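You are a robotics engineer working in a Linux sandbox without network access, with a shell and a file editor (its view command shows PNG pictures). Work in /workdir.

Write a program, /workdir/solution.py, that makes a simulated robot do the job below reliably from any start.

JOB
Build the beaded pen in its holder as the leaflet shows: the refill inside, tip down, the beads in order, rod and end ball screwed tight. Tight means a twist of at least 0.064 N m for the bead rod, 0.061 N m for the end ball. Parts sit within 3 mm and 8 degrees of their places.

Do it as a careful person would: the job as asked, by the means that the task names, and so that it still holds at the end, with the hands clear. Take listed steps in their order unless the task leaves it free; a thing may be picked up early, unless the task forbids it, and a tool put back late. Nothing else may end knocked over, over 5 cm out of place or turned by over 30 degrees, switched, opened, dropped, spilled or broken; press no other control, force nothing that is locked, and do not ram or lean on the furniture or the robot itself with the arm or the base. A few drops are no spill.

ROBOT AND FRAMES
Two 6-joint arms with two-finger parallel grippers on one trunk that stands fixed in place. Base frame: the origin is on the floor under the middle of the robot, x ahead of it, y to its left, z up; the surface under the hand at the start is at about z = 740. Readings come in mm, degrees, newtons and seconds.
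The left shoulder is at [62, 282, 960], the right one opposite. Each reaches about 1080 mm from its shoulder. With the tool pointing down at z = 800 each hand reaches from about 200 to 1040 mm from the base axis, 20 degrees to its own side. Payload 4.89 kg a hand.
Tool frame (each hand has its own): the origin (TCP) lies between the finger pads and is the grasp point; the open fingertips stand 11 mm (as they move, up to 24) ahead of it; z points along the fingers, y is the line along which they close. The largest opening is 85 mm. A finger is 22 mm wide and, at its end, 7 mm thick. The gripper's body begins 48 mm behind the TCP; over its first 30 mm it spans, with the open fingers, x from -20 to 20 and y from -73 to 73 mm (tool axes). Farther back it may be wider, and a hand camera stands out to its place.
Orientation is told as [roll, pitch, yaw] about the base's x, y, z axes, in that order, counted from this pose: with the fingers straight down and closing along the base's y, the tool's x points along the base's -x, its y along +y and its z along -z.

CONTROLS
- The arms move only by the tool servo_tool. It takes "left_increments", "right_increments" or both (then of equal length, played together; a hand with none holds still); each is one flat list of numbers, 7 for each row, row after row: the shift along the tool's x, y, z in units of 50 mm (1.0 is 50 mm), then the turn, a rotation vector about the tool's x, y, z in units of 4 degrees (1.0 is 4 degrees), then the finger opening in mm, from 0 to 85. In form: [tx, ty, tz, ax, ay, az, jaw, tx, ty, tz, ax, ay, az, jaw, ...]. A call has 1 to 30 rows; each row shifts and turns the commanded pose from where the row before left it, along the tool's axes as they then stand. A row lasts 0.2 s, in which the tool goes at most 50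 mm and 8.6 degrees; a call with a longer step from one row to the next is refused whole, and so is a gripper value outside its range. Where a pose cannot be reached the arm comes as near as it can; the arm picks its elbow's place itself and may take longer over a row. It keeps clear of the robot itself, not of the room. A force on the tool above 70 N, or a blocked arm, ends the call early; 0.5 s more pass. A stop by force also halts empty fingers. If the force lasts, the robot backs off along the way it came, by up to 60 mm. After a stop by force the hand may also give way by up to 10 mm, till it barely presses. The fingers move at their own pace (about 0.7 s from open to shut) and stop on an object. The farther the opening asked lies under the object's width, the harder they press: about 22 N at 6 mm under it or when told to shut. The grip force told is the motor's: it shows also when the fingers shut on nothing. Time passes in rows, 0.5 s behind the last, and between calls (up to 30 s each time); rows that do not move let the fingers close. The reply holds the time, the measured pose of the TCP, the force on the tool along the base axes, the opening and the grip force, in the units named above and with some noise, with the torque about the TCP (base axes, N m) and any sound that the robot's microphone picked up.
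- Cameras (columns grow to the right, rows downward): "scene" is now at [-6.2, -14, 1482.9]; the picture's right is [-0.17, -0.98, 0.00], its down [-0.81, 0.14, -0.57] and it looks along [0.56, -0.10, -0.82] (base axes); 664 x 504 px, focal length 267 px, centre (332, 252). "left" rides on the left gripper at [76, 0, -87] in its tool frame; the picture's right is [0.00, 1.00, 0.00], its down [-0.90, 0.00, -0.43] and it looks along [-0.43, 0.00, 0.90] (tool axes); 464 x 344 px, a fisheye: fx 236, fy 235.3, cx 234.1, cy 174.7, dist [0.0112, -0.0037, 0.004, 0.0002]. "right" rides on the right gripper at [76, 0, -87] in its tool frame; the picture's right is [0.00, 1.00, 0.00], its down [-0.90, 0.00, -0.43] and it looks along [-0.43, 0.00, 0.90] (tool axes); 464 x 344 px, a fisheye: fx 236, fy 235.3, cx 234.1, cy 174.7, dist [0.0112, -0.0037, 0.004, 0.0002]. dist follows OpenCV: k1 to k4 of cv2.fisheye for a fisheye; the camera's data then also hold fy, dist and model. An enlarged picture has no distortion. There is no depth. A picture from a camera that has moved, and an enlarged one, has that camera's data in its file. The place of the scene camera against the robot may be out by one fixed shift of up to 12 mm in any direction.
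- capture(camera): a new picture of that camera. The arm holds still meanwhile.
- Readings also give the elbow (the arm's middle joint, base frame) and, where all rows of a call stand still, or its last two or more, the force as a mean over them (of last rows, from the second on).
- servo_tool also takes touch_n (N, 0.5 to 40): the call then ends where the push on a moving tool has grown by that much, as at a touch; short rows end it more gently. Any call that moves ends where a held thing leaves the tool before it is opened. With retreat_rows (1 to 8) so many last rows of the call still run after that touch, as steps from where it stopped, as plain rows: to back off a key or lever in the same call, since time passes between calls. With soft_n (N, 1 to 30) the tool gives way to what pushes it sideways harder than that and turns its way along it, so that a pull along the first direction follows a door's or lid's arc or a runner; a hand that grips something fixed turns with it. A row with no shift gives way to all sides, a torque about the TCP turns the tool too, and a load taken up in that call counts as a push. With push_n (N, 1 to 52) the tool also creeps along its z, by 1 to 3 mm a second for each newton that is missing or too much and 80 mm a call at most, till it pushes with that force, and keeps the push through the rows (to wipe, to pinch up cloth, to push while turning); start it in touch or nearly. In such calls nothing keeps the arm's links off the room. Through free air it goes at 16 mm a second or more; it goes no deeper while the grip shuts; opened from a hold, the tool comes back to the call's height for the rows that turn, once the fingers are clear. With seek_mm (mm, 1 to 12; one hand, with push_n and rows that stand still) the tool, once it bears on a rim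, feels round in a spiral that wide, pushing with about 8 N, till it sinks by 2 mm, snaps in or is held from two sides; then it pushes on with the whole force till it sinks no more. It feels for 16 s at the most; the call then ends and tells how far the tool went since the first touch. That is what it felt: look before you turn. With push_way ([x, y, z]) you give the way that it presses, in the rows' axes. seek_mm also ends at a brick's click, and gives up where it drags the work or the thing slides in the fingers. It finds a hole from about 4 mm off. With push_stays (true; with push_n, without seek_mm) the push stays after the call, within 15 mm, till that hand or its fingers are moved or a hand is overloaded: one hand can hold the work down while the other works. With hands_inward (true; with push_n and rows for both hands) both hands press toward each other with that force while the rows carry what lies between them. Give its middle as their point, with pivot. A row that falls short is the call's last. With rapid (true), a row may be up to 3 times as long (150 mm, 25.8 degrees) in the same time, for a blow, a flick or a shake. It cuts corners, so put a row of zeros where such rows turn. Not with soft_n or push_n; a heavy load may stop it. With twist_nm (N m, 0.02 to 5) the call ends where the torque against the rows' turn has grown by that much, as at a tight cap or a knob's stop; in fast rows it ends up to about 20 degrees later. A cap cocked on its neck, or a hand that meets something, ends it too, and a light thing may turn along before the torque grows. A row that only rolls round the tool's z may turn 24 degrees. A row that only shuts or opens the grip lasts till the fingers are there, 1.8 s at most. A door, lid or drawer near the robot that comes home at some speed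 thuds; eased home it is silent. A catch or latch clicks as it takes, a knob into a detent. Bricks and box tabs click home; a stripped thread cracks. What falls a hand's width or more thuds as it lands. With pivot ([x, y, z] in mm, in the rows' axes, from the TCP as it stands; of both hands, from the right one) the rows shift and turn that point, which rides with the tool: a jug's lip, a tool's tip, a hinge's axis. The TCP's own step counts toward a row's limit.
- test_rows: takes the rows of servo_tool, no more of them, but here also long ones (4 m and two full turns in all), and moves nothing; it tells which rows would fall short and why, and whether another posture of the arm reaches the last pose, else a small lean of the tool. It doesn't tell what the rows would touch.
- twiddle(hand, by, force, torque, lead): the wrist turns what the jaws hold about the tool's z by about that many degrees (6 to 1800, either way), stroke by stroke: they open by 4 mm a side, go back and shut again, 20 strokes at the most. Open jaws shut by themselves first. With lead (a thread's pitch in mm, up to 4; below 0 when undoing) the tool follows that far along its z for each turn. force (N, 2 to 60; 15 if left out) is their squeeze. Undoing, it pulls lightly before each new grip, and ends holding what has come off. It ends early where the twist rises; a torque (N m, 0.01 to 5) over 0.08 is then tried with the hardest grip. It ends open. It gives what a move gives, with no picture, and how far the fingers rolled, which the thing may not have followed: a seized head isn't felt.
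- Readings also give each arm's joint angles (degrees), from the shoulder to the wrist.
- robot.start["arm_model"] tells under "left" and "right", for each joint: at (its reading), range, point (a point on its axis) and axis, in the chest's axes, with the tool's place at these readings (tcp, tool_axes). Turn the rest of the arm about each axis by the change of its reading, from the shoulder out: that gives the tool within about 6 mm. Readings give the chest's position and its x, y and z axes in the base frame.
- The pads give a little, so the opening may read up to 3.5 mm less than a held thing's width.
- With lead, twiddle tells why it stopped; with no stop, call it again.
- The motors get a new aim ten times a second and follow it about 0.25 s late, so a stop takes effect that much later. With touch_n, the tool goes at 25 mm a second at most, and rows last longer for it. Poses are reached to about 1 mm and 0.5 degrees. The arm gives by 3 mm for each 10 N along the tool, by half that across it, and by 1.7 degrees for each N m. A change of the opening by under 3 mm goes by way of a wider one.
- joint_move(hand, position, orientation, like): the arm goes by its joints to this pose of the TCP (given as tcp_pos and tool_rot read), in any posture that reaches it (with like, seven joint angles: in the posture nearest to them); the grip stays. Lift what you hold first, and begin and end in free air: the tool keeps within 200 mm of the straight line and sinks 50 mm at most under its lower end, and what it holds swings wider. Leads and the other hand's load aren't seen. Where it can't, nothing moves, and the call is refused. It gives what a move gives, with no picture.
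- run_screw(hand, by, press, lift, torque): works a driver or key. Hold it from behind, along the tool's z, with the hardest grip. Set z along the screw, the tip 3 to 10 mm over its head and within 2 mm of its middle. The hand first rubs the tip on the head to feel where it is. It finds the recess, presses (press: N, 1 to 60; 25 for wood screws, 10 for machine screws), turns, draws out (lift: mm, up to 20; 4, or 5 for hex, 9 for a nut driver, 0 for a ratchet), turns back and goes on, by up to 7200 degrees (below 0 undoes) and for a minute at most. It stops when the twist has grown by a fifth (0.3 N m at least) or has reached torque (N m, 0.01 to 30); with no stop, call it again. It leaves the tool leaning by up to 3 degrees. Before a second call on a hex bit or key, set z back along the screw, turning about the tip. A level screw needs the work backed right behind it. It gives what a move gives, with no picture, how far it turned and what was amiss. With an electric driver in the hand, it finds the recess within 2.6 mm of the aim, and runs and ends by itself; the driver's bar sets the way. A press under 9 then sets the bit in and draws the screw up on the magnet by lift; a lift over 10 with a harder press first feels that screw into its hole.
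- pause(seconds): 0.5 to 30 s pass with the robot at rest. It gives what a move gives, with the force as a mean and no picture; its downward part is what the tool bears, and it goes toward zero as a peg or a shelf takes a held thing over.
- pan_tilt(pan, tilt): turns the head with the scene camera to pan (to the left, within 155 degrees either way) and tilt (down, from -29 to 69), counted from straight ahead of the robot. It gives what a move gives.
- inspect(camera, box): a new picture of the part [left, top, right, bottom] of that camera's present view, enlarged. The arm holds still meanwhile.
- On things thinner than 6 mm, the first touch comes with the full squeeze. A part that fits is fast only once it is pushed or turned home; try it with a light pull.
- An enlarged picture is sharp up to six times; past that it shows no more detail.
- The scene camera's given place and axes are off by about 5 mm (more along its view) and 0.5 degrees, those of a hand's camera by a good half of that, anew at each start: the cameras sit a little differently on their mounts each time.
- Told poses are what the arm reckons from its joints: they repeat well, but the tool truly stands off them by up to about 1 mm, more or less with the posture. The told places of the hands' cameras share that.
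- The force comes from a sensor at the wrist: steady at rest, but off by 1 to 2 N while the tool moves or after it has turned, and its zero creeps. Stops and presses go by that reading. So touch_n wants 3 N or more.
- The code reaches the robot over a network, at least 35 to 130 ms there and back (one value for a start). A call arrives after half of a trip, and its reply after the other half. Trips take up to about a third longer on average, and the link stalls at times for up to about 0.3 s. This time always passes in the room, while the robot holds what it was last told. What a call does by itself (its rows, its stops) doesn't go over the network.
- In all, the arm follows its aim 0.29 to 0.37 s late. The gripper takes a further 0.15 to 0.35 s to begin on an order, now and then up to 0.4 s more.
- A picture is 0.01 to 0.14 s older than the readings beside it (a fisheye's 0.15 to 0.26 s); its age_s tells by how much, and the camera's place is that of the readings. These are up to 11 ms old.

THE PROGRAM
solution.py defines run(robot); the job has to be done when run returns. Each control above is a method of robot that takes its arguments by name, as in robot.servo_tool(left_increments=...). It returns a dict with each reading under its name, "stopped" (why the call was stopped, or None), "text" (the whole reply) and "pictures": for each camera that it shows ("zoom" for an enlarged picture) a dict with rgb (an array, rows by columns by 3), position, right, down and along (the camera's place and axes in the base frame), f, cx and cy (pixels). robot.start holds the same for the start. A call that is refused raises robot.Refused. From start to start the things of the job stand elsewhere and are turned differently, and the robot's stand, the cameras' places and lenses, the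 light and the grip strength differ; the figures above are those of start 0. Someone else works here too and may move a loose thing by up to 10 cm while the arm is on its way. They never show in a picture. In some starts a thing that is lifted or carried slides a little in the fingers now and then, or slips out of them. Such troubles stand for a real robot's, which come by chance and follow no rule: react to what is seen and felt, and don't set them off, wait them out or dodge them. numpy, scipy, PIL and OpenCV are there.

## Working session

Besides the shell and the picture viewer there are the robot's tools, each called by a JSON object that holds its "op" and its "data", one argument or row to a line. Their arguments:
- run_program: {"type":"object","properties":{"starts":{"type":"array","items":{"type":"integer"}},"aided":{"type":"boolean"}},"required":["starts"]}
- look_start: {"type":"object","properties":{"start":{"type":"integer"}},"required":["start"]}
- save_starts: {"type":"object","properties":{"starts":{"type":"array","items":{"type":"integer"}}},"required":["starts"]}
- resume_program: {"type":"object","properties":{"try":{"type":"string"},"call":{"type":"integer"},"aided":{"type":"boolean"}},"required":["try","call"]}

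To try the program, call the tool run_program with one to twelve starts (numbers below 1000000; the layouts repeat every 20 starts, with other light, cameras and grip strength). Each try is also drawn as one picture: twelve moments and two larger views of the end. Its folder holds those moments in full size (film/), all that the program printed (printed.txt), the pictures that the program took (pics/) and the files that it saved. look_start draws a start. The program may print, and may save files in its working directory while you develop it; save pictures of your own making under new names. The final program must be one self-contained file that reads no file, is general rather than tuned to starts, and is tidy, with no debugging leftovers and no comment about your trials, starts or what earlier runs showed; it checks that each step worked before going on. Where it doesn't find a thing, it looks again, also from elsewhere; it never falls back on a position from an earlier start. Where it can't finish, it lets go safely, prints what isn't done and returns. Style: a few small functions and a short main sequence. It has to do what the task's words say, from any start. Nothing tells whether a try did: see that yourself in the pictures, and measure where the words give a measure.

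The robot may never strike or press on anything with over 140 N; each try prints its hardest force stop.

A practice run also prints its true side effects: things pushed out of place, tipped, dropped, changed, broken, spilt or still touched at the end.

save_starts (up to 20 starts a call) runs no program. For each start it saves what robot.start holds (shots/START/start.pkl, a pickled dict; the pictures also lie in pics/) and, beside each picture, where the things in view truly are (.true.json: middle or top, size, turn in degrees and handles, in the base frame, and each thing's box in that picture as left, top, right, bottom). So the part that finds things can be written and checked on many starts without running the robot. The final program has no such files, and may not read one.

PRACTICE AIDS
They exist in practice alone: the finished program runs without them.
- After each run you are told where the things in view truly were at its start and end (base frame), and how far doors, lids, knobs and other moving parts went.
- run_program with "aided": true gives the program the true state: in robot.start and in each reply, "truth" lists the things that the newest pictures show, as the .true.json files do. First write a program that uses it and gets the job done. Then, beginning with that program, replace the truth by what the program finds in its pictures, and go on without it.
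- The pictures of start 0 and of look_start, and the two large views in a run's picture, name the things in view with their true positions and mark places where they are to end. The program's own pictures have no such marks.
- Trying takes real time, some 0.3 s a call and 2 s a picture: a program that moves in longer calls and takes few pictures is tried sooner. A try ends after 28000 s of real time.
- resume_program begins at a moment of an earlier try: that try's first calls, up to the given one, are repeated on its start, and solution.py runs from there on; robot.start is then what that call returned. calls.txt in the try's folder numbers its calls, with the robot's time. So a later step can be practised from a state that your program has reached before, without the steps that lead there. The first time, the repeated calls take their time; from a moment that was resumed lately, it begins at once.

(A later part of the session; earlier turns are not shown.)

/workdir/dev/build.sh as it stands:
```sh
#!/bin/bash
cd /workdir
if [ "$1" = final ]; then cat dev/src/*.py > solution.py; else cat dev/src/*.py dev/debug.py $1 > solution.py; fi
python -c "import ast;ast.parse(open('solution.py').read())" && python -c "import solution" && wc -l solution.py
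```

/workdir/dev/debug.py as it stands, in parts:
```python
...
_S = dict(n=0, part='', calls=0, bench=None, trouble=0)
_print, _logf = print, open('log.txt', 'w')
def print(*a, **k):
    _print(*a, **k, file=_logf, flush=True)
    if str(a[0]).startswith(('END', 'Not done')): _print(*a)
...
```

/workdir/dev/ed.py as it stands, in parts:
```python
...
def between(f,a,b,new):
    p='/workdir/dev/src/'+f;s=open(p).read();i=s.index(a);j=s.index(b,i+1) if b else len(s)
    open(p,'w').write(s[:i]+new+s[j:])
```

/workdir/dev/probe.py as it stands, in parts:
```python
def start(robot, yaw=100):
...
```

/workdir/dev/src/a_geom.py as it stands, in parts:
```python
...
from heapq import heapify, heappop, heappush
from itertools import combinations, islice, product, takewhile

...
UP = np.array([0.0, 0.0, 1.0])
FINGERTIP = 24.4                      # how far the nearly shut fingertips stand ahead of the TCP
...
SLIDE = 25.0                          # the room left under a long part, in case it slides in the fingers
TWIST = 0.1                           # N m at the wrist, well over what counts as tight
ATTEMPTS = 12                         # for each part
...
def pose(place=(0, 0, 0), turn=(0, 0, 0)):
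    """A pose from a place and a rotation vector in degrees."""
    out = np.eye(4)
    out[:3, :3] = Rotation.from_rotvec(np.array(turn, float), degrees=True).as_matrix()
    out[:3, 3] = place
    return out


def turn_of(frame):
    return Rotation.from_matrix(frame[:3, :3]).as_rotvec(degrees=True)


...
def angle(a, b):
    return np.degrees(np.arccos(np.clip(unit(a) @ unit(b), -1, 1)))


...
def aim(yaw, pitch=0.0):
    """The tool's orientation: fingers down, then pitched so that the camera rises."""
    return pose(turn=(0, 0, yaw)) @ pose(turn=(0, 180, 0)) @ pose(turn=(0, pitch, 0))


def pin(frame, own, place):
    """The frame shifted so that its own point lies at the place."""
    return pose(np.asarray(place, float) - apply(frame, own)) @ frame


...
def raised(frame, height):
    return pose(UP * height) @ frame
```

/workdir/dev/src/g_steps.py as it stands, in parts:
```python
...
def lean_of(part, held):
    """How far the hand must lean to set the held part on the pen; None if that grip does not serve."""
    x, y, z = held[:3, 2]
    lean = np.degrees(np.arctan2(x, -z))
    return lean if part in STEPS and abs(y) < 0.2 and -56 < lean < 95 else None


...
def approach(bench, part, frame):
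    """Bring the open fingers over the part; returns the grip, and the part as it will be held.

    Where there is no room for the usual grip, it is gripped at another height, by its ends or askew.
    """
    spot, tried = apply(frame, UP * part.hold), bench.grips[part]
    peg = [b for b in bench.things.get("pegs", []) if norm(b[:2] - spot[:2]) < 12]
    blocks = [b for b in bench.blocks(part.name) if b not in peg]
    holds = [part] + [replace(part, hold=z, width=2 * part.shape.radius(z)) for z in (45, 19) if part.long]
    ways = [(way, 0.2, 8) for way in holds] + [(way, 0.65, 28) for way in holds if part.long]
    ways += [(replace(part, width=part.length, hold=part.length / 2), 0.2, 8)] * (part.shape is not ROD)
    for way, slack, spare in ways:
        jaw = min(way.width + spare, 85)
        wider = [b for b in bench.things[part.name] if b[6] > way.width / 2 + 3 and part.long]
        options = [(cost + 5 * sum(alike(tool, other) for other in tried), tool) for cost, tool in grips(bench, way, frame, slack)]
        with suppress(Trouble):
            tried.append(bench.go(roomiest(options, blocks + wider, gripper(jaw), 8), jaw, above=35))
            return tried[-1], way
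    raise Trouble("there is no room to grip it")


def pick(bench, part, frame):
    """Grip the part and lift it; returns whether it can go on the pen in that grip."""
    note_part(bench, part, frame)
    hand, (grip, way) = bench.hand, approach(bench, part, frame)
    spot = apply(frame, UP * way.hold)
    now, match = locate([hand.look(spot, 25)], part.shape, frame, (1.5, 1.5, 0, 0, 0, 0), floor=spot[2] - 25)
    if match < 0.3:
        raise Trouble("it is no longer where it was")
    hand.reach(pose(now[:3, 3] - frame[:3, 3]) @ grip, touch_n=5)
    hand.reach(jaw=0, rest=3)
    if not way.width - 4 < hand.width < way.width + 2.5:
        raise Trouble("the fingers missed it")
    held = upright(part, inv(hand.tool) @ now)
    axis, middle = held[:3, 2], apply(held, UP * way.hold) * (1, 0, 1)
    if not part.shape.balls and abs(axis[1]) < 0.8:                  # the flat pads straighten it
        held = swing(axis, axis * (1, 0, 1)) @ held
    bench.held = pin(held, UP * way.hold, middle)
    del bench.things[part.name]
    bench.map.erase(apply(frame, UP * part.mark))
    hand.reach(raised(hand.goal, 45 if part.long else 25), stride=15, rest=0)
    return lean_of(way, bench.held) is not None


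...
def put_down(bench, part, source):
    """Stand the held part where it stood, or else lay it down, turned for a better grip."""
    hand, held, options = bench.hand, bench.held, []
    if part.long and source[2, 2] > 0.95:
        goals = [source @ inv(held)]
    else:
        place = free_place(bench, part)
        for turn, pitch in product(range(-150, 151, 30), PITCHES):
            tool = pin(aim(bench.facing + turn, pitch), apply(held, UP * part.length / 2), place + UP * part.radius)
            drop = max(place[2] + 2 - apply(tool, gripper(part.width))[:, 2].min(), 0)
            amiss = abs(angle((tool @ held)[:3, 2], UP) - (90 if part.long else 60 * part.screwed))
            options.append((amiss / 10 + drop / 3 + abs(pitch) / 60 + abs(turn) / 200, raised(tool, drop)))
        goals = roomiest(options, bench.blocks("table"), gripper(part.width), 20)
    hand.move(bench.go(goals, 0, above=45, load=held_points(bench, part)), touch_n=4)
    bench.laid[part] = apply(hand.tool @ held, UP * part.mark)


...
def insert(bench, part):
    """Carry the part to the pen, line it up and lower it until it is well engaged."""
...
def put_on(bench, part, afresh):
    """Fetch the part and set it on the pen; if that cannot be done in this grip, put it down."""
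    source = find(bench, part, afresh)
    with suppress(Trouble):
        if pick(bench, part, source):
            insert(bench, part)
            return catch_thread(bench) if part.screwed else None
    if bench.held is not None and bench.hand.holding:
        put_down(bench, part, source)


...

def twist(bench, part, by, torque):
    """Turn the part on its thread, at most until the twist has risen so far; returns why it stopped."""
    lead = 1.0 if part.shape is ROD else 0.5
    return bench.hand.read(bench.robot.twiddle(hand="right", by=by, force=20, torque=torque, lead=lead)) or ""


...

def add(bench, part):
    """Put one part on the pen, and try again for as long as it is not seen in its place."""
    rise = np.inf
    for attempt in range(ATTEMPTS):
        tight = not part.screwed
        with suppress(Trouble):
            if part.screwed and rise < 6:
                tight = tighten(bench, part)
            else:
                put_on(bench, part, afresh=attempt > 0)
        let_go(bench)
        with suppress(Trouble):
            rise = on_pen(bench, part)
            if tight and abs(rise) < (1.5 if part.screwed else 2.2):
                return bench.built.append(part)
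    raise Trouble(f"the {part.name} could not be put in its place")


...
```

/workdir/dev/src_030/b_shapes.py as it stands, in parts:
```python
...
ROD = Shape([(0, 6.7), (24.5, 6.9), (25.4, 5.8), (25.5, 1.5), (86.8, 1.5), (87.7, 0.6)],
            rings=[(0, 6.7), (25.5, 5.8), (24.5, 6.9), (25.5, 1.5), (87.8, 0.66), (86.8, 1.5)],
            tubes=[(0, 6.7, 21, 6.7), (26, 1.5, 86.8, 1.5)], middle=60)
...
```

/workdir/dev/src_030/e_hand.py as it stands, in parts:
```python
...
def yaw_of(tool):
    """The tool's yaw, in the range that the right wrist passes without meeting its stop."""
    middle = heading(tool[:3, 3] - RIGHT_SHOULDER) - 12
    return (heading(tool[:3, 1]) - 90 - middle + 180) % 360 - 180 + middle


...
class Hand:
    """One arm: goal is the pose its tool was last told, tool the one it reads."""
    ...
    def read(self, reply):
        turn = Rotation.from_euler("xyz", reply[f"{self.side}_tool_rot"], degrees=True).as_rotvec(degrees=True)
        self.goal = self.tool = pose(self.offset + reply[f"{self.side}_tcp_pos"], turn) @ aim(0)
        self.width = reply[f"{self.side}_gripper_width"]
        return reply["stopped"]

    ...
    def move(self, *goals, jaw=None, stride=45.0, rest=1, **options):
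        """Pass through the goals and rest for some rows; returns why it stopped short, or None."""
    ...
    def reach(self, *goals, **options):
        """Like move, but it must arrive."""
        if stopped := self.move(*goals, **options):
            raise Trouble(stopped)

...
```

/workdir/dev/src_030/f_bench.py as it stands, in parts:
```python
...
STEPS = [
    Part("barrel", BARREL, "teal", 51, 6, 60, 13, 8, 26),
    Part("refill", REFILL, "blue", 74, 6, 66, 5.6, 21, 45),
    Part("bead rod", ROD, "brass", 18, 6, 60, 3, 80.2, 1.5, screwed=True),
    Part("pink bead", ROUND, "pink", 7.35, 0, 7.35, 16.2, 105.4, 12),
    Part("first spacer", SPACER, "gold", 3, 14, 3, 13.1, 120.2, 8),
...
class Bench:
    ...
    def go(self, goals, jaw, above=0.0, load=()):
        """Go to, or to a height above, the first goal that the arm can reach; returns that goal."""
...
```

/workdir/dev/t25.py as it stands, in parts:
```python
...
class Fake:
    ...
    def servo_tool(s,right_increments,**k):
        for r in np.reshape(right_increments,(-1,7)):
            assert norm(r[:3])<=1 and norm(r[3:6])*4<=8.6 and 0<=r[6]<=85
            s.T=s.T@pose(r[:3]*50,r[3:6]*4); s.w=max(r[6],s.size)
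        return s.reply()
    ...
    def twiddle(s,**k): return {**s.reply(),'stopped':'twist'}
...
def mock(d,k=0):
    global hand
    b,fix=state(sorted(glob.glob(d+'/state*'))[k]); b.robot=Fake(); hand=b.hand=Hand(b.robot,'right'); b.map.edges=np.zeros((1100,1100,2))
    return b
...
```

```bash
cd /workdir && sed -n '/add bead rod/,$p' runs/038_start214/log.txt | grep -v cannot | cut -c1-190 | head -150
```

```text
[94] add bead rod
[94] find bead rod
    fit60 fit_standing m=0.74 at [434.58 -72.9  763.8 ] tilt 0.1 d [0.54 0.32 0.27] [ 0.1 -0.  -0. ]
    tint bead rod True 0.07 [ 0.18 -0.66] [ 0.2  -0.87]
[100] pick bead rod
    fit61 pick m=0.71 at [434.97 -72.78 805.8 ] tilt 0.1 d [0.41 0.18 0.  ] [-0.  0.  0.]
    tool [434.52 -72.76 867.47] yaw 51 tilt 0 w 2.8 held [-0.51 -0.   17.16] [ 0. -0. -1.] foot [-135.91   -9.51   52.35]
[106] insert bead rod
    ! 109 stopped in row 7 (right hand): the held thing left the tool; the commanded pose is now the measured one ['heard: thud'] [534.52 -37.46 964.67] F [-0.8, 1.1, 0.7] w 0.0
    REACH stopped in row 7 (right hand): the held thing left the tool; the commanded pose is now the measured one goal [562.4  -28.55 957.08] yaw 91 tool [534.52 -37.46 964.67] yaw 83 [26.3,
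  TROUBLE in insert bead rod [109]: stopped in row 7 (right hand): the held thing left the tool; the commanded pose is now the measured one
[111] on_pen bead rod
    fit62 on_pen m=0.22 at [561.56 -30.83 883.04] tilt 1.2 d [-1.01 -2.7   2.32] [ 1.   0.1 -0. ]
    RISE bead rod inf lean 0.7 
[117] find bead rod
[117] survey bead rod
    survey 63 wood [ 0.16 -0.4   4.93]
    fit92 fit_fallen m=0.60 at [508.58 -39.67 748.11] tilt 87.4 d [-1.86 -1.43 -0.76] [-1.3  3.9 -0.5]
    fit93 fit_fallen m=0.59 at [508.61 -39.66 748.11] tilt 87.4 d [-1.86 -1.42 -0.73] [-1.4  3.9 -1.4]
    fit94 fit_fallen m=0.59 at [508.61 -39.65 748.1 ] tilt 87.4 d [-1.85 -1.41 -0.73] [-1.3  3.9 -1. ]
    fit98 fit_fallen m=0.60 at [508.58 -39.67 748.11] tilt 87.4 d [0. 0. 0.] [-0. -0. -0.]
    tint bead rod True 0.07 [ 0.14 -0.58] [ 0.1  -0.69] [ 0.14 -0.66] [ 0.11 -0.61]
[197] pick bead rod
    fit100 pick m=0.78 at [522.65 -32.75 748.92] tilt 87.4 d [-0.41 -0.19  0.  ] [-0. -0. -0.]
    tool [517.8  -35.6  815.89] yaw 36 tilt 24 w 2.8 held [ 3.95 -0.   22.21] [-0.93  0.    0.37] foot [-96.94 -15.08  52.82]
[204] put_down bead rod
[210] on_pen bead rod
    fit101 on_pen m=0.10 at [562.14 -27.62 880.04] tilt 1.1 d [-0.43  0.51 -0.69] [-0.3 -0.3  0. ]
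    RISE bead rod inf lean 0.7 
[217] find bead rod
[217] survey bead rod
    survey 102 wood [ 0.15 -0.39  5.17]
    fit104 fit_fallen m=0.67 at [434.79 128.86 744.67] tilt 95.2 d [-1.34 -1.24 -0.31] [-0.6  2.8  1.4]
    fit105 fit_fallen m=0.67 at [434.77 128.85 744.68] tilt 95.2 d [-1.35 -1.24 -0.33] [-0.6  2.8  0.7]
    fit106 fit_fallen m=0.67 at [434.76 128.84 744.69] tilt 95.2 d [-1.36 -1.25 -0.34] [-0.6  2.8  1. ]
    fit110 fit_fallen m=0.67 at [434.79 128.86 744.67] tilt 95.2 d [0. 0. 0.] [ 0.  0. -0.]
    tint bead rod True 0.04 [ 0.13 -0.72] [ 0.15 -0.55] [ 0.16 -0.62] [ 0.15 -0.63]
[246] pick bead rod
    fit112 pick m=0.79 at [444.92 141.51 743.21] tilt 95.2 d [0.07 0.1  0.  ] [ 0.  0. -0.]
    tool [444.83 141.31 809.77] yaw 51 tilt 0 w 2.8 held [-0.23 -0.   21.96] [-1.   -0.    0.09] foot [-119.22  159.07   55.61]
[253] put_down bead rod
[259] on_pen bead rod
    fit113 on_pen m=0.09 at [562.23 -28.44 878.69] tilt 1.2 d [-0.34 -0.3  -2.03] [ 0.6 -0.4  0. ]
    RISE bead rod inf lean 0.7 
[266] find bead rod
[266] survey bead rod
    survey 114 wood [ 0.15 -0.39  5.24]
    fit116 fit_fallen m=0.71 at [433.24 128.95 744.92] tilt 95.5 d [ 0.67  0.17 -1.52] [ 1.1 -2.4  1. ]
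    fit117 fit_fallen m=0.72 at [433.25 128.95 744.9 ] tilt 95.5 d [ 0.68  0.19 -1.51] [ 1.1 -2.4 -1.5]
    fit118 fit_fallen m=0.72 at [433.23 128.93 744.94] tilt 95.5 d [ 0.66  0.16 -1.54] [ 1.1 -2.4 -0.3]
    fit122 fit_fallen m=0.72 at [433.23 128.93 744.94] tilt 95.5 d [0. 0. 0.] [-0. -0. -0.]
    tint bead rod True 0.04 [ 0.17 -0.56] [ 0.18 -0.78] [ 0.16 -0.59] [ 0.16 -0.69]
[294] pick bead rod
    fit124 pick m=0.87 at [443.42 141.61 743.38] tilt 95.5 d [0.15 0.12 0.  ] [-0. -0. -0.]
    ! 301 stopped in row 3 (right hand): the held thing left the tool; the commanded pose is now the measured one [] [441.1  139.32 777.37] F [-0.1, 0.5, -0.8] w 0.0
    REACH stopped in row 3 (right hand): the held thing left the tool; the commanded pose is now the measured one goal [441.4  139.02 813.87] yaw 41 tool [441.1  139.32 777.37] yaw 41 [44.3,
  TROUBLE in pick bead rod [301]: stopped in row 3 (right hand): the held thing left the tool; the commanded pose is now the measured one
[303] on_pen bead rod
    fit125 on_pen m=0.11 at [561.76 -28.21 879.55] tilt 1.4 d [-0.81 -0.08 -1.18] [-0.1 -0.7  0. ]
    RISE bead rod inf lean 0.7 
[309] find bead rod
[309] survey bead rod
    survey 126 wood [ 0.15 -0.39  5.13]
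    fit128 fit_fallen m=0.68 at [431.94 130.3  744.97] tilt 96.0 d [ 0.88 -0.41 -1.18] [ 0.1 -2.4 -0. ]
    fit129 fit_fallen m=0.67 at [431.93 130.32 744.99] tilt 96.0 d [ 0.85 -0.41 -1.18] [ 0.1 -2.4 -0.4]
    fit130 fit_fallen m=0.67 at [431.93 130.28 744.94] tilt 95.9 d [ 0.91 -0.4  -1.2 ] [ 0.1 -2.5  0.4]
    fit134 fit_fallen m=0.68 at [431.94 130.3  744.97] tilt 96.0 d [0. 0. 0.] [0. 0. 0.]
    tint bead rod True 0.04 [ 0.16 -0.62] [ 0.14 -0.53] [ 0.16 -0.6 ] [ 0.14 -0.56]
[335] pick bead rod
    fit136 pick m=0.78 at [443.15 141.98 743.5 ] tilt 96.0 d [ 0.23 -0.04  0.  ] [0. 0. 0.]
    tool [444.27 143.14 811.33] yaw 47 tilt 12 w 2.8 held [ 6.87 -0.   21.98] [-0.95  0.    0.31] foot [-123.65  163.27   57.2 ]
[342] put_down bead rod
[348] on_pen bead rod
    fit137 on_pen m=0.09 at [562.4  -27.99 879.6 ] tilt 0.9 d [-0.17  0.14 -1.12] [-0.1 -0.2  0. ]
    RISE bead rod inf lean 0.7 
[355] find bead rod
[355] survey bead rod
    survey 138 wood [ 0.15 -0.39  5.25]
    fit140 fit_fallen m=0.71 at [433.11 129.15 744.69] tilt 95.5 d [ 0.69 -0.15 -1.31] [ 0.8 -2.  -2. ]
    fit141 fit_fallen m=0.71 at [433.11 129.13 744.7 ] tilt 95.4 d [ 0.69 -0.16 -1.33] [ 0.8 -2.1 -1.3]
    fit142 fit_fallen m=0.71 at [433.11 129.18 744.75] tilt 95.5 d [ 0.63 -0.19 -1.3 ] [ 0.7 -1.9 -1.4]
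    fit146 fit_fallen m=0.71 at [433.11 129.13 744.7 ] tilt 95.4 d [0. 0. 0.] [ 0. -0. -0.]
    tint bead rod True 0.03 [ 0.17 -0.61] [ 0.16 -0.7 ] [ 0.16 -0.6 ] [ 0.15 -0.6 ]
[383] pick bead rod
    fit148 pick m=0.55 at [443.07 141.9  743.28] tilt 95.4 d [-0.19  0.31  0.  ] [ 0. -0. -0.]
    tool [441.53 140.39 812.4 ] yaw 51 tilt 12 w 2.8 held [-7.16 -0.   22.94] [-0.99 -0.   -0.12] foot [-121.43  160.63   56.66]
[390] put_down bead rod
    ! 394 stopped in row 3 (right hand): the held thing left the tool; the commanded pose is now the measured one [] [439.33 135.89 771.5 ] F [-0.2, 0.2, 0.2] w 0.0
[396] on_pen bead rod
    fit149 on_pen m=0.21 at [562.19 -31.93 882.51] tilt 1.0 d [-0.37 -3.8   1.78] [ 0.4 -0.2 -0. ]
    RISE bead rod inf lean 0.7 
[402] find bead rod
[402] survey bead rod
    survey 150 wood [ 0.16 -0.4   4.98]
    fit152 fit_fallen m=0.71 at [435.08 128.3  744.85] tilt 95.6 d [ 1.08 -0.14 -0.99] [ 0.6 -2.9 -0. ]
    fit153 fit_fallen m=0.71 at [435.09 128.28 744.83] tilt 95.6 d [ 1.11 -0.13 -0.99] [ 0.6 -2.9 -1.4]
    fit154 fit_fallen m=0.71 at [435.09 128.28 744.83] tilt 95.6 d [ 1.1  -0.13 -0.99] [ 0.6 -3.  -0.7]
    fit158 fit_fallen m=0.71 at [435.09 128.28 744.83] tilt 95.6 d [0. 0. 0.] [-0. -0.  0.]
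    tint bead rod True 0.05 [ 0.16 -0.65] [ 0.12 -0.54] [ 0.15 -0.61] [ 0.13 -0.53]
[430] pick bead rod
    fit160 pick m=0.72 at [445.6  140.84 743.37] tilt 95.6 d [ 0.5  -0.02  0.  ] [-0. -0.  0.]
    tool [445.9  140.12 810.77] yaw 62 tilt 0 w 0.0 held [-0.59 -0.   25.1 ] [-1.   0.   0.1] foot [-111.22  149.86   54.  ]
[439] on_pen bead rod
    fit161 on_pen m=0.16 at [561.86 -24.81 876.65] tilt 0.6 d [-0.71  3.32 -4.07] [-0.3  0.3  0. ]
    RISE bead rod inf lean 0.7 
[445] find bead rod
[445] survey bead rod
    survey 162 wood [ 0.15 -0.39  5.23]
    fit164 fit_fallen m=0.64 at [438.41 126.07 744.67] tilt 95.2 d [ 2.12  0.81 -0.83] [ 2.1 -3.4  0.8]
    fit165 fit_fallen m=0.64 at [438.42 126.09 744.65] tilt 95.2 d [ 2.14  0.83 -0.8 ] [ 2.1 -3.4  0. ]
    fit166 fit_fallen m=0.64 at [438.4  126.06 744.67] tilt 95.2 d [ 2.13  0.81 -0.84] [ 2.1 -3.4  0. ]
    fit170 fit_fallen m=0.64 at [438.4  126.06 744.67] tilt 95.2 d [0. 0. 0.] [ 0.  0. -0.]
    tint bead rod True 0.04 [ 0.17 -0.73] [ 0.14 -0.58] [ 0.16 -0.64] [ 0.16 -0.62]
[471] pick bead rod
    fit172 pick m=0.90 at [447.44 139.81 743.2 ] tilt 95.2 d [0.53 0.1  0.  ] [ 0.  0. -0.]
    tool [447.7  142.15 811.54] yaw 58 tilt 12 w 2.8 held [ 6.33 -0.   22.61] [-0.95  0.    0.3 ] foot [-113.02  152.57   55.94]
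[478] put_down bead rod
    ! 480 stopped in row 2 (right hand): the held thing left the tool; the commanded pose is now the measured one [] [448.3  142.25 877.24] F [0.0, 0.6, -0.5] w 0.0
    REACH stopped in row 2 (right hand): the held thing left the tool; the commanded pose is now the measured one goal [447.7  141.45 891.59] yaw 58 tool [448.3  142.25 877.24] yaw 58 [42.9,
  TROUBLE in put_down bead rod [480]: stopped in row 2 (right hand): the held thing left the tool; the commanded pose is now the measured one
[482] on_pen bead rod
    fit173 on_pen m=0.10 at [562.26 -27.97 878.65] tilt 1.2 d [-0.31  0.16 -2.07] [ 0.2 -0.4  0. ]
    RISE bead rod inf lean 0.7 
[488] find bead rod
[488] survey bead rod
    survey 174 wood [ 0.15 -0.39  5.2 ]
    fit176 fit_fallen m=0.69 at [435.8  120.45 744.92] tilt 95.5 d [ 0.66  0.14 -1.72] [ 1.1 -2.4 -1.7]
    fit177 fit_fallen m=0.69 at [435.81 120.45 744.89] tilt 95.5 d [ 0.68  0.16 -1.71] [ 1.  -2.4 -1.2]
    fit178 fit_fallen m=0.69 at [435.8  120.44 744.9 ] tilt 95.5 d [ 0.67  0.15 -1.73] [ 1.  -2.4  0.1]
    fit182 fit_fallen m=0.69 at [435.8  120.45 744.92] tilt 95.5 d [0. 0. 0.] [-0. -0.  0.]
    tint bead rod True 0.04 [ 0.16 -0.57] [ 0.19 -0.78] [ 0.17 -0.58] [ 0.15 -0.69]
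[514] pick bead rod
    fit184 pick m=0.62 at [445.75 133.12 743.37] tilt 95.5 d [0.05 0.   0.  ] [-0. -0.  0.]
    tool [443.94 129.53 811.03] yaw -118 tilt 0 w 2.8 held [ 3.52  0.   23.07] [ 0.99 -0.    0.1 ] foot [-113.53  142.17   56.16]
[521] put_down bead rod
[527] on_pen bead rod
    fit185 on_pen m=0.08 at [562.1  -28.38 879.75] tilt 0.9 d [-0.47 -0.25 -0.97] [ 0.  -0.1 -0. ]
    RISE bead rod inf lean 0.7 
[533] find bead rod
[533] survey bead rod
    survey 186 wood [ 0.15 -0.39  5.17]
    fit188 fit_fallen m=0.69 at [431.84 126.89 744.62] tilt 95.4 d [ 0.13 -0.64 -1.14] [-2.5 -0.1 -0.1]
    fit189 fit_fallen m=0.68 at [431.84 126.89 744.62] tilt 95.4 d [ 0.13 -0.63 -1.14] [-2.5 -0.1 -0.1]
    fit190 fit_fallen m=0.68 at [431.83 126.88 744.62] tilt 95.4 d [ 0.13 -0.63 -1.13] [-2.5 -0.1 -0.8]
    fit194 fit_fallen m=0.69 at [431.84 126.89 744.62] tilt 95.4 d [0. 0. 0.] [ 0. -0.  0.]
    tint bead rod True 0.05 [ 0.17 -0.76] [ 0.14 -0.53] [ 0.17 -0.71] [ 0.17 -0.64]
[560] pick bead rod
    fit196 pick m=0.78 at [421.86 114.46 743.29] tilt 95.4 d [0.07 0.12 0.  ] [ 0. -0.  0.]
    tool [423.39 116.34 812.37] yaw 52 tilt 12 w 2.8 held [ 7.36 -0.   22.55] [ 0.99 -0.   -0.11] foot [-52.6  209.84  56.27]
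[567] insert bead rod
```

```bash
cd /workdir; sed -n '/^\[567\]/,$p' runs/038_start214/log.txt | grep -v cannot | cut -c1-210 | head -80; grep -n twiddle runs/038_start219/calls.txt
```

```text
[567] insert bead rod
    ! 570 stopped in row 25 (right hand): the held thing left the tool; the commanded pose is now the measured one [] [546.89  -9.36 935.27] F [-1.0, 0.2, 0.0] w 0.0
    REACH stopped in row 25 (right hand): the held thing left the tool; the commanded pose is now the measured one goal [547.42 -10.6  934.99] yaw 131 tool [546.89  -9.36 935.27] yaw 131 [49.5, 42.6, 0.0, 83.3,
  TROUBLE in insert bead rod [570]: stopped in row 25 (right hand): the held thing left the tool; the commanded pose is now the measured one
[572] on_pen bead rod
    fit197 on_pen m=0.09 at [561.36 -29.04 878.15] tilt 2.0 d [-1.21 -0.91 -2.57] [ 0.7 -1.1 -0. ]
    RISE bead rod inf lean 0.7 
[578] find bead rod
[578] survey bead rod
    survey 198 wood [ 0.15 -0.39  5.25]
    fit209 fit_fallen m=0.56 at [ 748.1  -172.51  744.92] tilt 95.2 d [ 1.86 -0.99 -1.19] [-3.1 -4.8 -3.4]
    fit210 fit_fallen m=0.56 at [ 748.1  -172.51  744.9 ] tilt 95.2 d [ 1.85 -0.99 -1.19] [-3.1 -4.8 -2.5]
    fit211 fit_fallen m=0.56 at [ 748.08 -172.51  744.92] tilt 95.2 d [ 1.85 -1.   -1.17] [-3.1 -4.8 -3.5]
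    fit215 fit_fallen m=0.56 at [ 748.08 -172.51  744.92] tilt 95.2 d [0. 0. 0.] [-0.  0. -0.]
    tint bead rod True 0.03 [ 0.14 -0.65] [ 0.17 -0.61] [ 0.18 -0.7 ] [ 0.18 -0.63]
[622] pick bead rod
    fit217 pick m=0.34 at [ 735.85 -164.74  743.44] tilt 95.2 d [ 1.35 -0.85  0.  ] [-0.  0. -0.]
    tool [ 737.63 -165.03  811.84] yaw -32 tilt 12 w 2.8 held [ 6.44  0.   22.54] [ 0.99 -0.   -0.12] foot [ 172.55 -219.47   51.09]
[629] insert bead rod
    ! 632 stopped in row 11 (right hand): the held thing left the tool; the commanded pose is now the measured one ['heard: thud'] [ 684.73 -121.83  912.84] F [-0.4, 0.3, 0.3] w 0.0
    REACH stopped in row 11 (right hand): the held thing left the tool; the commanded pose is now the measured one goal [547.46 -10.66 936.07] yaw 131 tool [ 684.73 -121.83  912.84] yaw 14 [14.2, 39.4, 0.0, 67.
  TROUBLE in insert bead rod [632]: stopped in row 11 (right hand): the held thing left the tool; the commanded pose is now the measured one
[634] on_pen bead rod
    fit218 on_pen m=0.20 at [562.81 -31.46 881.44] tilt 1.1 d [ 0.24 -3.32  0.72] [ 1.1  0.9 -0. ]
    RISE bead rod inf lean 0.7 
[640] find bead rod
[640] survey bead rod
    survey 219 wood [ 0.16 -0.4   4.96]
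    fit221 fit_fallen m=0.63 at [ 705.63 -140.57  747.61] tilt 89.1 d [ 1.55 -0.44  0.4 ] [ 0.1 -3.9  0.6]
    fit222 fit_fallen m=0.63 at [ 705.6  -140.56  747.62] tilt 89.1 d [ 1.56 -0.44  0.43] [ 0.1 -3.9  1.6]
    fit223 fit_fallen m=0.64 at [ 705.62 -140.56  747.61] tilt 89.1 d [ 1.55 -0.43  0.4 ] [ 0.1 -3.9  1.7]
    fit227 fit_fallen m=0.64 at [ 705.62 -140.56  747.61] tilt 89.1 d [0. 0. 0.] [ 0.  0. -0.]
    tint bead rod True 0.03 [ 0.14 -0.8 ] [ 0.13 -0.55] [ 0.17 -0.6 ] [ 0.17 -0.68]
[667] pick bead rod
    fit229 pick m=0.59 at [ 689.67 -138.8   747.88] tilt 89.1 d [ 0.08 -0.2   0.  ] [ 0.  0. -0.]
    tool [ 736.68 -144.43  810.87] yaw -7 tilt 0 w 13.6 held [47.45 -0.   17.66] [ 1.   -0.   -0.01] foot [ 149.04 -161.27   50.51]
[674] put_down bead rod
[680] on_pen bead rod
    fit230 on_pen m=0.19 at [561.63 -23.77 876.78] tilt 0.4 d [-0.94  4.36 -3.94] [-0.3  0.6  0. ]
    RISE bead rod inf lean 0.7 
  TROUBLE in add bead rod [687]: the bead rod could not be put in its place
Not done: bead rod, pink bead, first spacer, dotted bead, second spacer, yellow bead, end ball - the bead rod could not be put in its place
END built 2 troubles 6 calls 688 time 1138.9 real 1653 cpu 279
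131:131 254.2 s twiddle
133:133 268.1 s twiddle
303:303 576.9 s twiddle
305:305 612.1 s twiddle
307:307 621.8 s twiddle
309:309 636.5 s twiddle
311:311 657.6 s twiddle
```

```bash
cd /workdir && cat > dev/x.py <<'EOF'

def run(robot):
    global hand
    robot.start.setdefault('pictures', {}); robot.start['pictures']['right'] = robot.capture(camera='right')['pictures']['right']
    hand = Hand(robot, 'right'); P = _print
    def angles():
        t = {x['name']: x for x in robot.capture(camera='right')['truth']}
        a = [t[k]['yaw'] if k in t else 999 for k in ('end ball', 'bead rod', 'pen barrel')]
        return int((a[0] - a[1] + 180) % 360 - 180), int((a[1] - a[2] + 180) % 360 - 180)
    tq = lambda n=2: np.mean([robot.pause(seconds=0.5)['right_ft_torque'][2] for _ in range(n)])
    def turn(a, rows=1, **k):
        r = robot.servo_tool(right_increments=[0, 0, 0, 0, 0, -a / 4 / rows, hand.jaw] * rows, **k); hand.read(r)
        return r
    hand.jaw = 22
    P('start', yaw_of(hand.tool), hand.tool[:3, 3], angles(), robot.start['right_joint angles'])
    home = pin(aim(60), (0, 0, 0), (635.3, 41.9, 926.3))
    for stroke in range(5):
        hand.move(home, jaw=22, rest=3); b0 = tq()
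        hand.move(jaw=0, rest=5); out = ['shut %.3f F%.0f w%.1f' % (tq() - b0, robot.pause(seconds=0.5)['right_finger_force'], hand.width)]
        for n in range(3):
            r = turn(-18, 30); out.append('%.2f %s' % (r['right_ft_torque'][2] - b0, angles() if stroke < 2 or n == 2 else ''))
        t1 = tq(); hand.move(jaw=22, rest=5); t0 = tq()
        P(*out, '| held %.3f open %.3f twist %.3f' % (t1 - b0, t0 - b0, t1 - t0), hand.tool[:3, 3])
    hand.move(raised(hand.goal, 80), jaw=22)
EOF
dev/build.sh dev/x.py
```

```text
1321 solution.py
```

{"op": "resume_program", "data": {
  "try": "038_start219",
  "call": 305,
  "aided": true
}}

```text
start 219: the program ran to its end; ended at 799 s after 87 calls; force stops 0; side effects: none; picture: runs/039_start219/film.png
truly, at the start (base frame, mm): pen barrel middle [475.0, 124.0, 785.0], turned -76.0 degrees; ink refill middle [487.0, 80.0, 785.0], turned -76.0 degrees; gold spacer middle [668.0, -115.0, 757.0], turned -45.0 degrees; dotted bead middle [804.0, -47.0, 748.0], turned 120.0 degrees; gold spacer middle [770.0, -146.0, 757.0], turned -45.0 degrees; yellow bead middle [552.0, -60.0, 747.0], turned 27.0 degrees; bead rod middle [498.0, 35.0, 790.0], turned -76.0 degrees; end ball middle [702.0, -148.0, 760.0], turned -45.0 degrees; beaded pen leaflet middle [808.0, 284.0, 873.0], turned -62.0 degrees; pen parts rack middle [486.0, 81.0, 758.0], turned -76.0 degrees; green bead middle [703.0, -80.0, 761.0], turned -45.0 degrees; purple bead middle [735.0, -181.0, 761.0], turned -45.0 degrees; green tape middle [858.0, -337.0, 749.0], turned -155.0 degrees; bead board middle [737.0, -113.0, 749.0], turned -45.0 degrees
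truly, at the end (base frame, mm): pen barrel middle [636.0, 42.0, 787.0], turned -49.0 degrees; ink refill middle [636.0, 42.0, 800.0], turned -77.0 degrees; gold spacer middle [635.0, 42.0, 863.0], turned -59.0 degrees; dotted bead middle [635.0, 42.0, 874.0], turned 102.0 degrees; gold spacer middle [635.0, 41.0, 885.0], turned -66.0 degrees; yellow bead middle [636.0, 42.0, 895.0], turned -2.0 degrees; bead rod middle [636.0, 42.0, 864.0], turned -37.0 degrees; end ball middle [636.0, 42.0, 908.0], turned -95.0 degrees; green bead middle [703.0, -80.0, 761.0], turned -45.0 degrees; pen parts rack middle [486.0, 80.0, 758.0], turned -76.0 degrees; bead board middle [737.0, -113.0, 749.0], turned -45.0 degrees; beaded pen leaflet middle [808.0, 284.0, 873.0], turned -62.0 degrees; purple bead middle [735.0, -181.0, 761.0], turned -45.0 degrees
truly, parts that move: club box left back ear turns from 90 (shut) to 0 (open) degrees: 0 at the start, 0 to 0 on the way, 0 at the end; club box left side turns from 90 (shut) to 0 (open) degrees: 0 at the start, 0 to 0 on the way, 0 at the end; club box left lid wing turns from 90 (shut) to 0 (open) degrees: 0 at the start, 0 to 0 on the way, 0 at the end; club box left front ear turns from 90 (shut) to 0 (open) degrees: -0 at the start, -0 to -0 on the way, -0 at the end
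start -7.3000000000000185 [634.9  41.9 926.4] (-12, 13) [28.5, 37.2, 0.0, 72.2, 109.1, 90.4, 35.8]
shut 0.000 F21 w12.5 0.10 (-19, 13) 0.08 (-26, 13) 0.09 (-27, 13) | held 0.085 open 0.035 twist 0.050 [635.3  41.6 926.7]
shut 0.010 F20 w12.8 0.07 (-29, 13) 0.13 (-35, 13) 0.09 (-38, 12) | held 0.080 open 0.040 twist 0.040 [635.2  41.7 925.8]
shut 0.005 F21 w12.5 0.10  0.10  0.13 (-48, 13) | held 0.125 open 0.040 twist 0.085 [635.4  41.6 926.7]
shut 0.005 F21 w12.8 0.10  0.08  0.15 (-53, 12) | held 0.120 open 0.045 twist 0.075 [635.2  41.8 926.1]
shut -0.010 F21 w12.8 0.05  0.08  0.12 (-58, 13) | held 0.100 open 0.030 twist 0.070 [635.3  41.8 926.2]
```

```bash
cd /workdir && cat > dev/tmp.py <<'EOF'
from dev.ed import *
between('g_steps.py', 'def twist(bench, part, by, torque):', 'def add(bench, part):', '''def wrist_twist(bench):
    return np.mean([bench.robot.pause(seconds=0.5)["right_ft_torque"][2] for _ in range(3)])


def withstands(bench, grip):
    """Give the part a slow stroke, which slips less than a quick one; returns whether it held the twist."""
    hand = bench.hand
    hand.reach(grip, jaw=22, rest=2)
    hand.move(jaw=0, rest=4)
    stopped = hand.move(*[grip @ pose(turn=UP * a) for a in np.arange(1, 91) * 0.6], rest=0, twist_nm=TWIST + 0.055)
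    held = wrist_twist(bench)
    hand.move(jaw=22, rest=4)
    return "twist" in (stopped or "") or held - wrist_twist(bench) > TWIST


def tighten(bench, part):
    """Grip the part on its axis and run it home; returns whether it then held the twist twice."""
    hand, (above, lead) = bench.hand, (20, 1.0) if part.shape is ROD else (3, 0.5)
    level = part.seat + above + FINGERTIP
    grip = bench.pen @ pose(UP * level) @ inv(pose(turn=turn_of(bench.holder))) @ aim(bench.facing + 60)
    bench.go([grip], 22, above=part.seat + part.length + 45 - level)
    hand.reach(grip, touch_n=5)
    for _ in range(4):
        if hand.read(bench.robot.twiddle(hand="right", by=1800, force=20, torque=0.1, lead=lead)):
            return 2 in accumulate(int(withstands(bench, raised(grip, -2))) for _ in range(10))
    return False


''')
sub('a_geom.py', 'TWIST = 0.1                           # N m at the wrist, well over what counts as tight', 'TWIST = 0.075                         # N m that a screwed part must hold at rest',
    'import combinations,', 'import accumulate, combinations,')
sub('g_steps.py',
 'return lean if part in STEPS and abs(y)', 'return lean if (part in STEPS or part.shape is ROD) and abs(y)',
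 '''    ways = [(way, 0.2, 8) for way in holds] +''', '''    if part.shape is ROD and frame[2, 2] < 0.5:                      # the stem lies too low for a safe grip
        holds.reverse()
    ways = [(way, 0.2, 8) for way in holds] +''',
 '''returns whether it can go on the pen in that grip."""''', '''returns the part as it is held, if it can go on the pen in that grip."""''',
 '''    return lean_of(way, bench.held) is not None
''', '''    return None if lean_of(way, bench.held) is None else way
''',
 '''        if pick(bench, part, source):
            insert(bench, part)
''', '''        if way := pick(bench, part, source):
            insert(bench, way)
''',
 '''            amiss = abs(angle((tool @ held)[:3, 2], UP) - (90 if part.long else 60 * part.screwed))
''', '''            axis = (tool @ held)[:3, 2]
            amiss = abs(angle(axis, UP) - (90 if part.long else 60 * part.screwed))
            amiss += part.long * angle(axis, aim(bench.facing)[:3, 0]) / 5        # its top toward the robot
''')
EOF
python -m dev.tmp && cat > dev/ang.py <<'EOF'

# ==== DEV: angles after each stroke (aided)
_ws, _wt = withstands, wrist_twist
def wrist_twist(bench):
    r = _wt(bench); _S.setdefault('wt', []).append(r); return r
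def _rel(bench):
    t = {x['name']: x for x in bench.robot.capture(camera='right').get('truth', [])} if 'truth' in bench.robot.start else {}
    a = [t[k]['yaw'] if k in t else np.nan for k in ('end ball', 'bead rod', 'pen barrel')]
    return (a[0] - a[1] if _S['part'] == 'end ball' else a[1] - a[2])
def withstands(bench, grip):
    a = _rel(bench); r = _ws(bench, grip); d = (a - _rel(bench) + 180) % 360 - 180
    _S.setdefault('tw', []).append(f"{_S['part'][-3:]}{'+' if r else '-'}{(_S['wt'][-2] - _S['wt'][-1]) * 1000:.0f}/{d:.0f}")
    return r
_run4 = run
def run(robot):
    _run4(robot); _print(' '.join(_S.get('tw', [])))
EOF
cat dev/t25.py | head -60; dev/build.sh && timeout 550 python -m dev.t25 2>&1 | cut -c1-200 | grep -A1 -E "rod|barrel|Error|Trace" | head -60
```

```text
# offline mock: exercises the code paths with a fake arm
from dev.sv import *
import pickle as pk, dev.vt as V
G=V.run.__globals__
class Fake:
    class Refused(Exception): pass
    def __init__(s):
        s.start=pk.load(open('shots/19/start.pkl','rb')); s.T=pose(s.start['right_tcp_pos'])@aim(0); s.w=85; s.size=0
    def reply(s):
        R=Rotation.from_matrix((s.T@inv(aim(0)))[:3,:3]).as_euler('xyz',degrees=True)
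        return dict(right_tcp_pos=list(s.T[:3,3]),right_tool_rot=list(R),right_gripper_width=s.w,stopped=None,text='')
    def servo_tool(s,right_increments,**k):
        for r in np.reshape(right_increments,(-1,7)):
            assert norm(r[:3])<=1 and norm(r[3:6])*4<=8.6 and 0<=r[6]<=85
            s.T=s.T@pose(r[:3]*50,r[3:6]*4); s.w=max(r[6],s.size)
        return s.reply()
    def test_rows(s,**k): return dict(text='ok')
    def twiddle(s,**k): return {**s.reply(),'stopped':'twist'}
    def inspect(s,camera,box):
        C=s.T@hand.mount
        return dict(pictures=dict(zoom=dict(rgb=np.random.randint(0,255,(128,128,3)),position=C[:3,3],right=C[:3,0],down=C[:3,1],along=C[:3,2],f=100,cx=64,cy=64)))
def mock(d,k=0):
    global hand
    b,fix=state(sorted(glob.glob(d+'/state*'))[k]); b.robot=Fake(); hand=b.hand=Hand(b.robot,'right'); b.map.edges=np.zeros((1100,1100,2))
    return b
def show(b,p):
    t=b.hand.tool; h=b.held
    return f'yaw {yaw_of(t)-b.facing:.0f} pitch {np.degrees(np.arcsin(t[2,0])):.0f} at {t[:3,3]} held {apply(h,UP*p.hold)} {h[:3,2]}'
if __name__=='__main__':
    G['locate']=lambda views,shape,guess,*a,**k:(guess,.65)
    Bench.shows=lambda *a:True
    for p in STEPS:
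        b=mock('runs/025_start39'); b.built=STEPS[:STEPS.index(p)]
        ray=(np.array([560,-80,751.]),np.array([.1,.1,1]))
        for fit in ([fit_standing,fit_fallen] if p.long else [fit_bead]): fit(b,p,ray)
        for name,fr in (('up',pose((520,-120,740))),('lying',pin(pose(turn=(0,90,0)),UP*p.hold,(520,-120,740+p.radius))),('down',flipped(pose((520,-120,740)),p.length/2))):
            t=time.time(); note_part(b,p,fr); b.robot.size=0; 
            oa=G['approach']
            def ap(*a):
                r=oa(*a); b.robot.size=r[1].width; return r
            G['approach']=ap
            try:
                ok=pick(b,p,fr); o=show(b,p)
                try:
                    if ok: insert(b,p); o+=' inserted at '+show(b,p)[:18]; catch_thread(b)
                except Trouble as e: o+=f' [{e}]'
                put_down(b,p,fr); o+='\n      down '+show(b,p)+' axis %.0f'%angle((b.hand.tool@b.held)[:3,2],UP); let_go(b); on_pen(b,p)
            except Trouble as e: o=f'TROUBLE {e}'
            G['approach']=oa
            print(p.name,name,o,'t%.0f'%(time.time()-t),flush=True)
1309 solution.py
barrel up yaw 1 pitch -0 at [ 520. -120.  862.] held [-0.  0. 17.] [-0.  0. -1.] inserted at yaw 16 pitch -0 at
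      down yaw 1 pitch -0 at [ 520. -120.  817.] held [-0. -0. 17.] [-0.  0. -1.] axis 0 t0
barrel lying yaw 151 pitch -33 at [ 525.84 -120.    813.34] held [ 7.   0.  21.5] [ 0.84  0.   -0.54] inserted at yaw -74 pitch 57 a
      down yaw -30 pitch -33 at [593.56 193.76 768.52] held [ 7.  -0.  21.5] [ 0.84  0.   -0.54] axis 90 t1
barrel down yaw 1 pitch 0 at [ 520.  -120.   820.4] held [-0.  0. 17.] [-0. -0.  1.]
      down yaw -90 pitch 60 at [618.59 196.17 763.8 ] held [-0.  0. 17.] [-0. -0.  1.] axis 120 t1
--
bead rod up yaw 1 pitch -0 at [ 520. -120.  862.] held [ 0.  0. 17.] [-0.  0. -1.] inserted at yaw 40 pitch -0 at
      down yaw 1 pitch -0 at [ 520. -120.  817.] held [ 0. -0. 17.] [-0.  0. -1.] axis 0 t0
bead rod lying yaw -29 pitch 60 at [ 492.82 -120.    807.96] held [-27.5    0.   -15.51] [-0.5   0.   -0.87] inserted at yaw 40 pitch -30 a
      down yaw 120 pitch 60 at [629.64 187.61 763.8 ] held [-27.5    0.   -15.51] [-0.5   0.   -0.87] axis 90 t1
bead rod down yaw -9 pitch -0 at [ 520.  -120.   870.7] held [ 0. -0. 58.] [ 0. -0.  1.]
      down yaw 90 pitch 60 at [602.62 224.99 767.89] held [ 0. -0. 58.] [ 0. -0.  1.] axis 120 t1
```

```bash
cd /workdir && sed -i "s/    def test_rows(s,\*\*k)/    def pause(s,**k): return dict(right_ft_torque=[0,0,0])\n    def test_rows(s,**k)/" dev/t25.py && cat > dev/t30.py <<'EOF'
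from dev.t25 import *
import dev.t25 as T
b=mock('runs/025_start39'); b.built=STEPS[:8]; b.robot.size=13
print(tighten(b,STEPS[8]), b.hand.tool)
EOF
python -m dev.t30 && dev/build.sh dev/ang.py
```

```text
False [[ -0.82  -0.57   0.   635.59]
 [ -0.57   0.82   0.    41.76]
 [ -0.     0.    -1.   927.37]
 [  0.     0.     0.     1.  ]]
1325 solution.py
```

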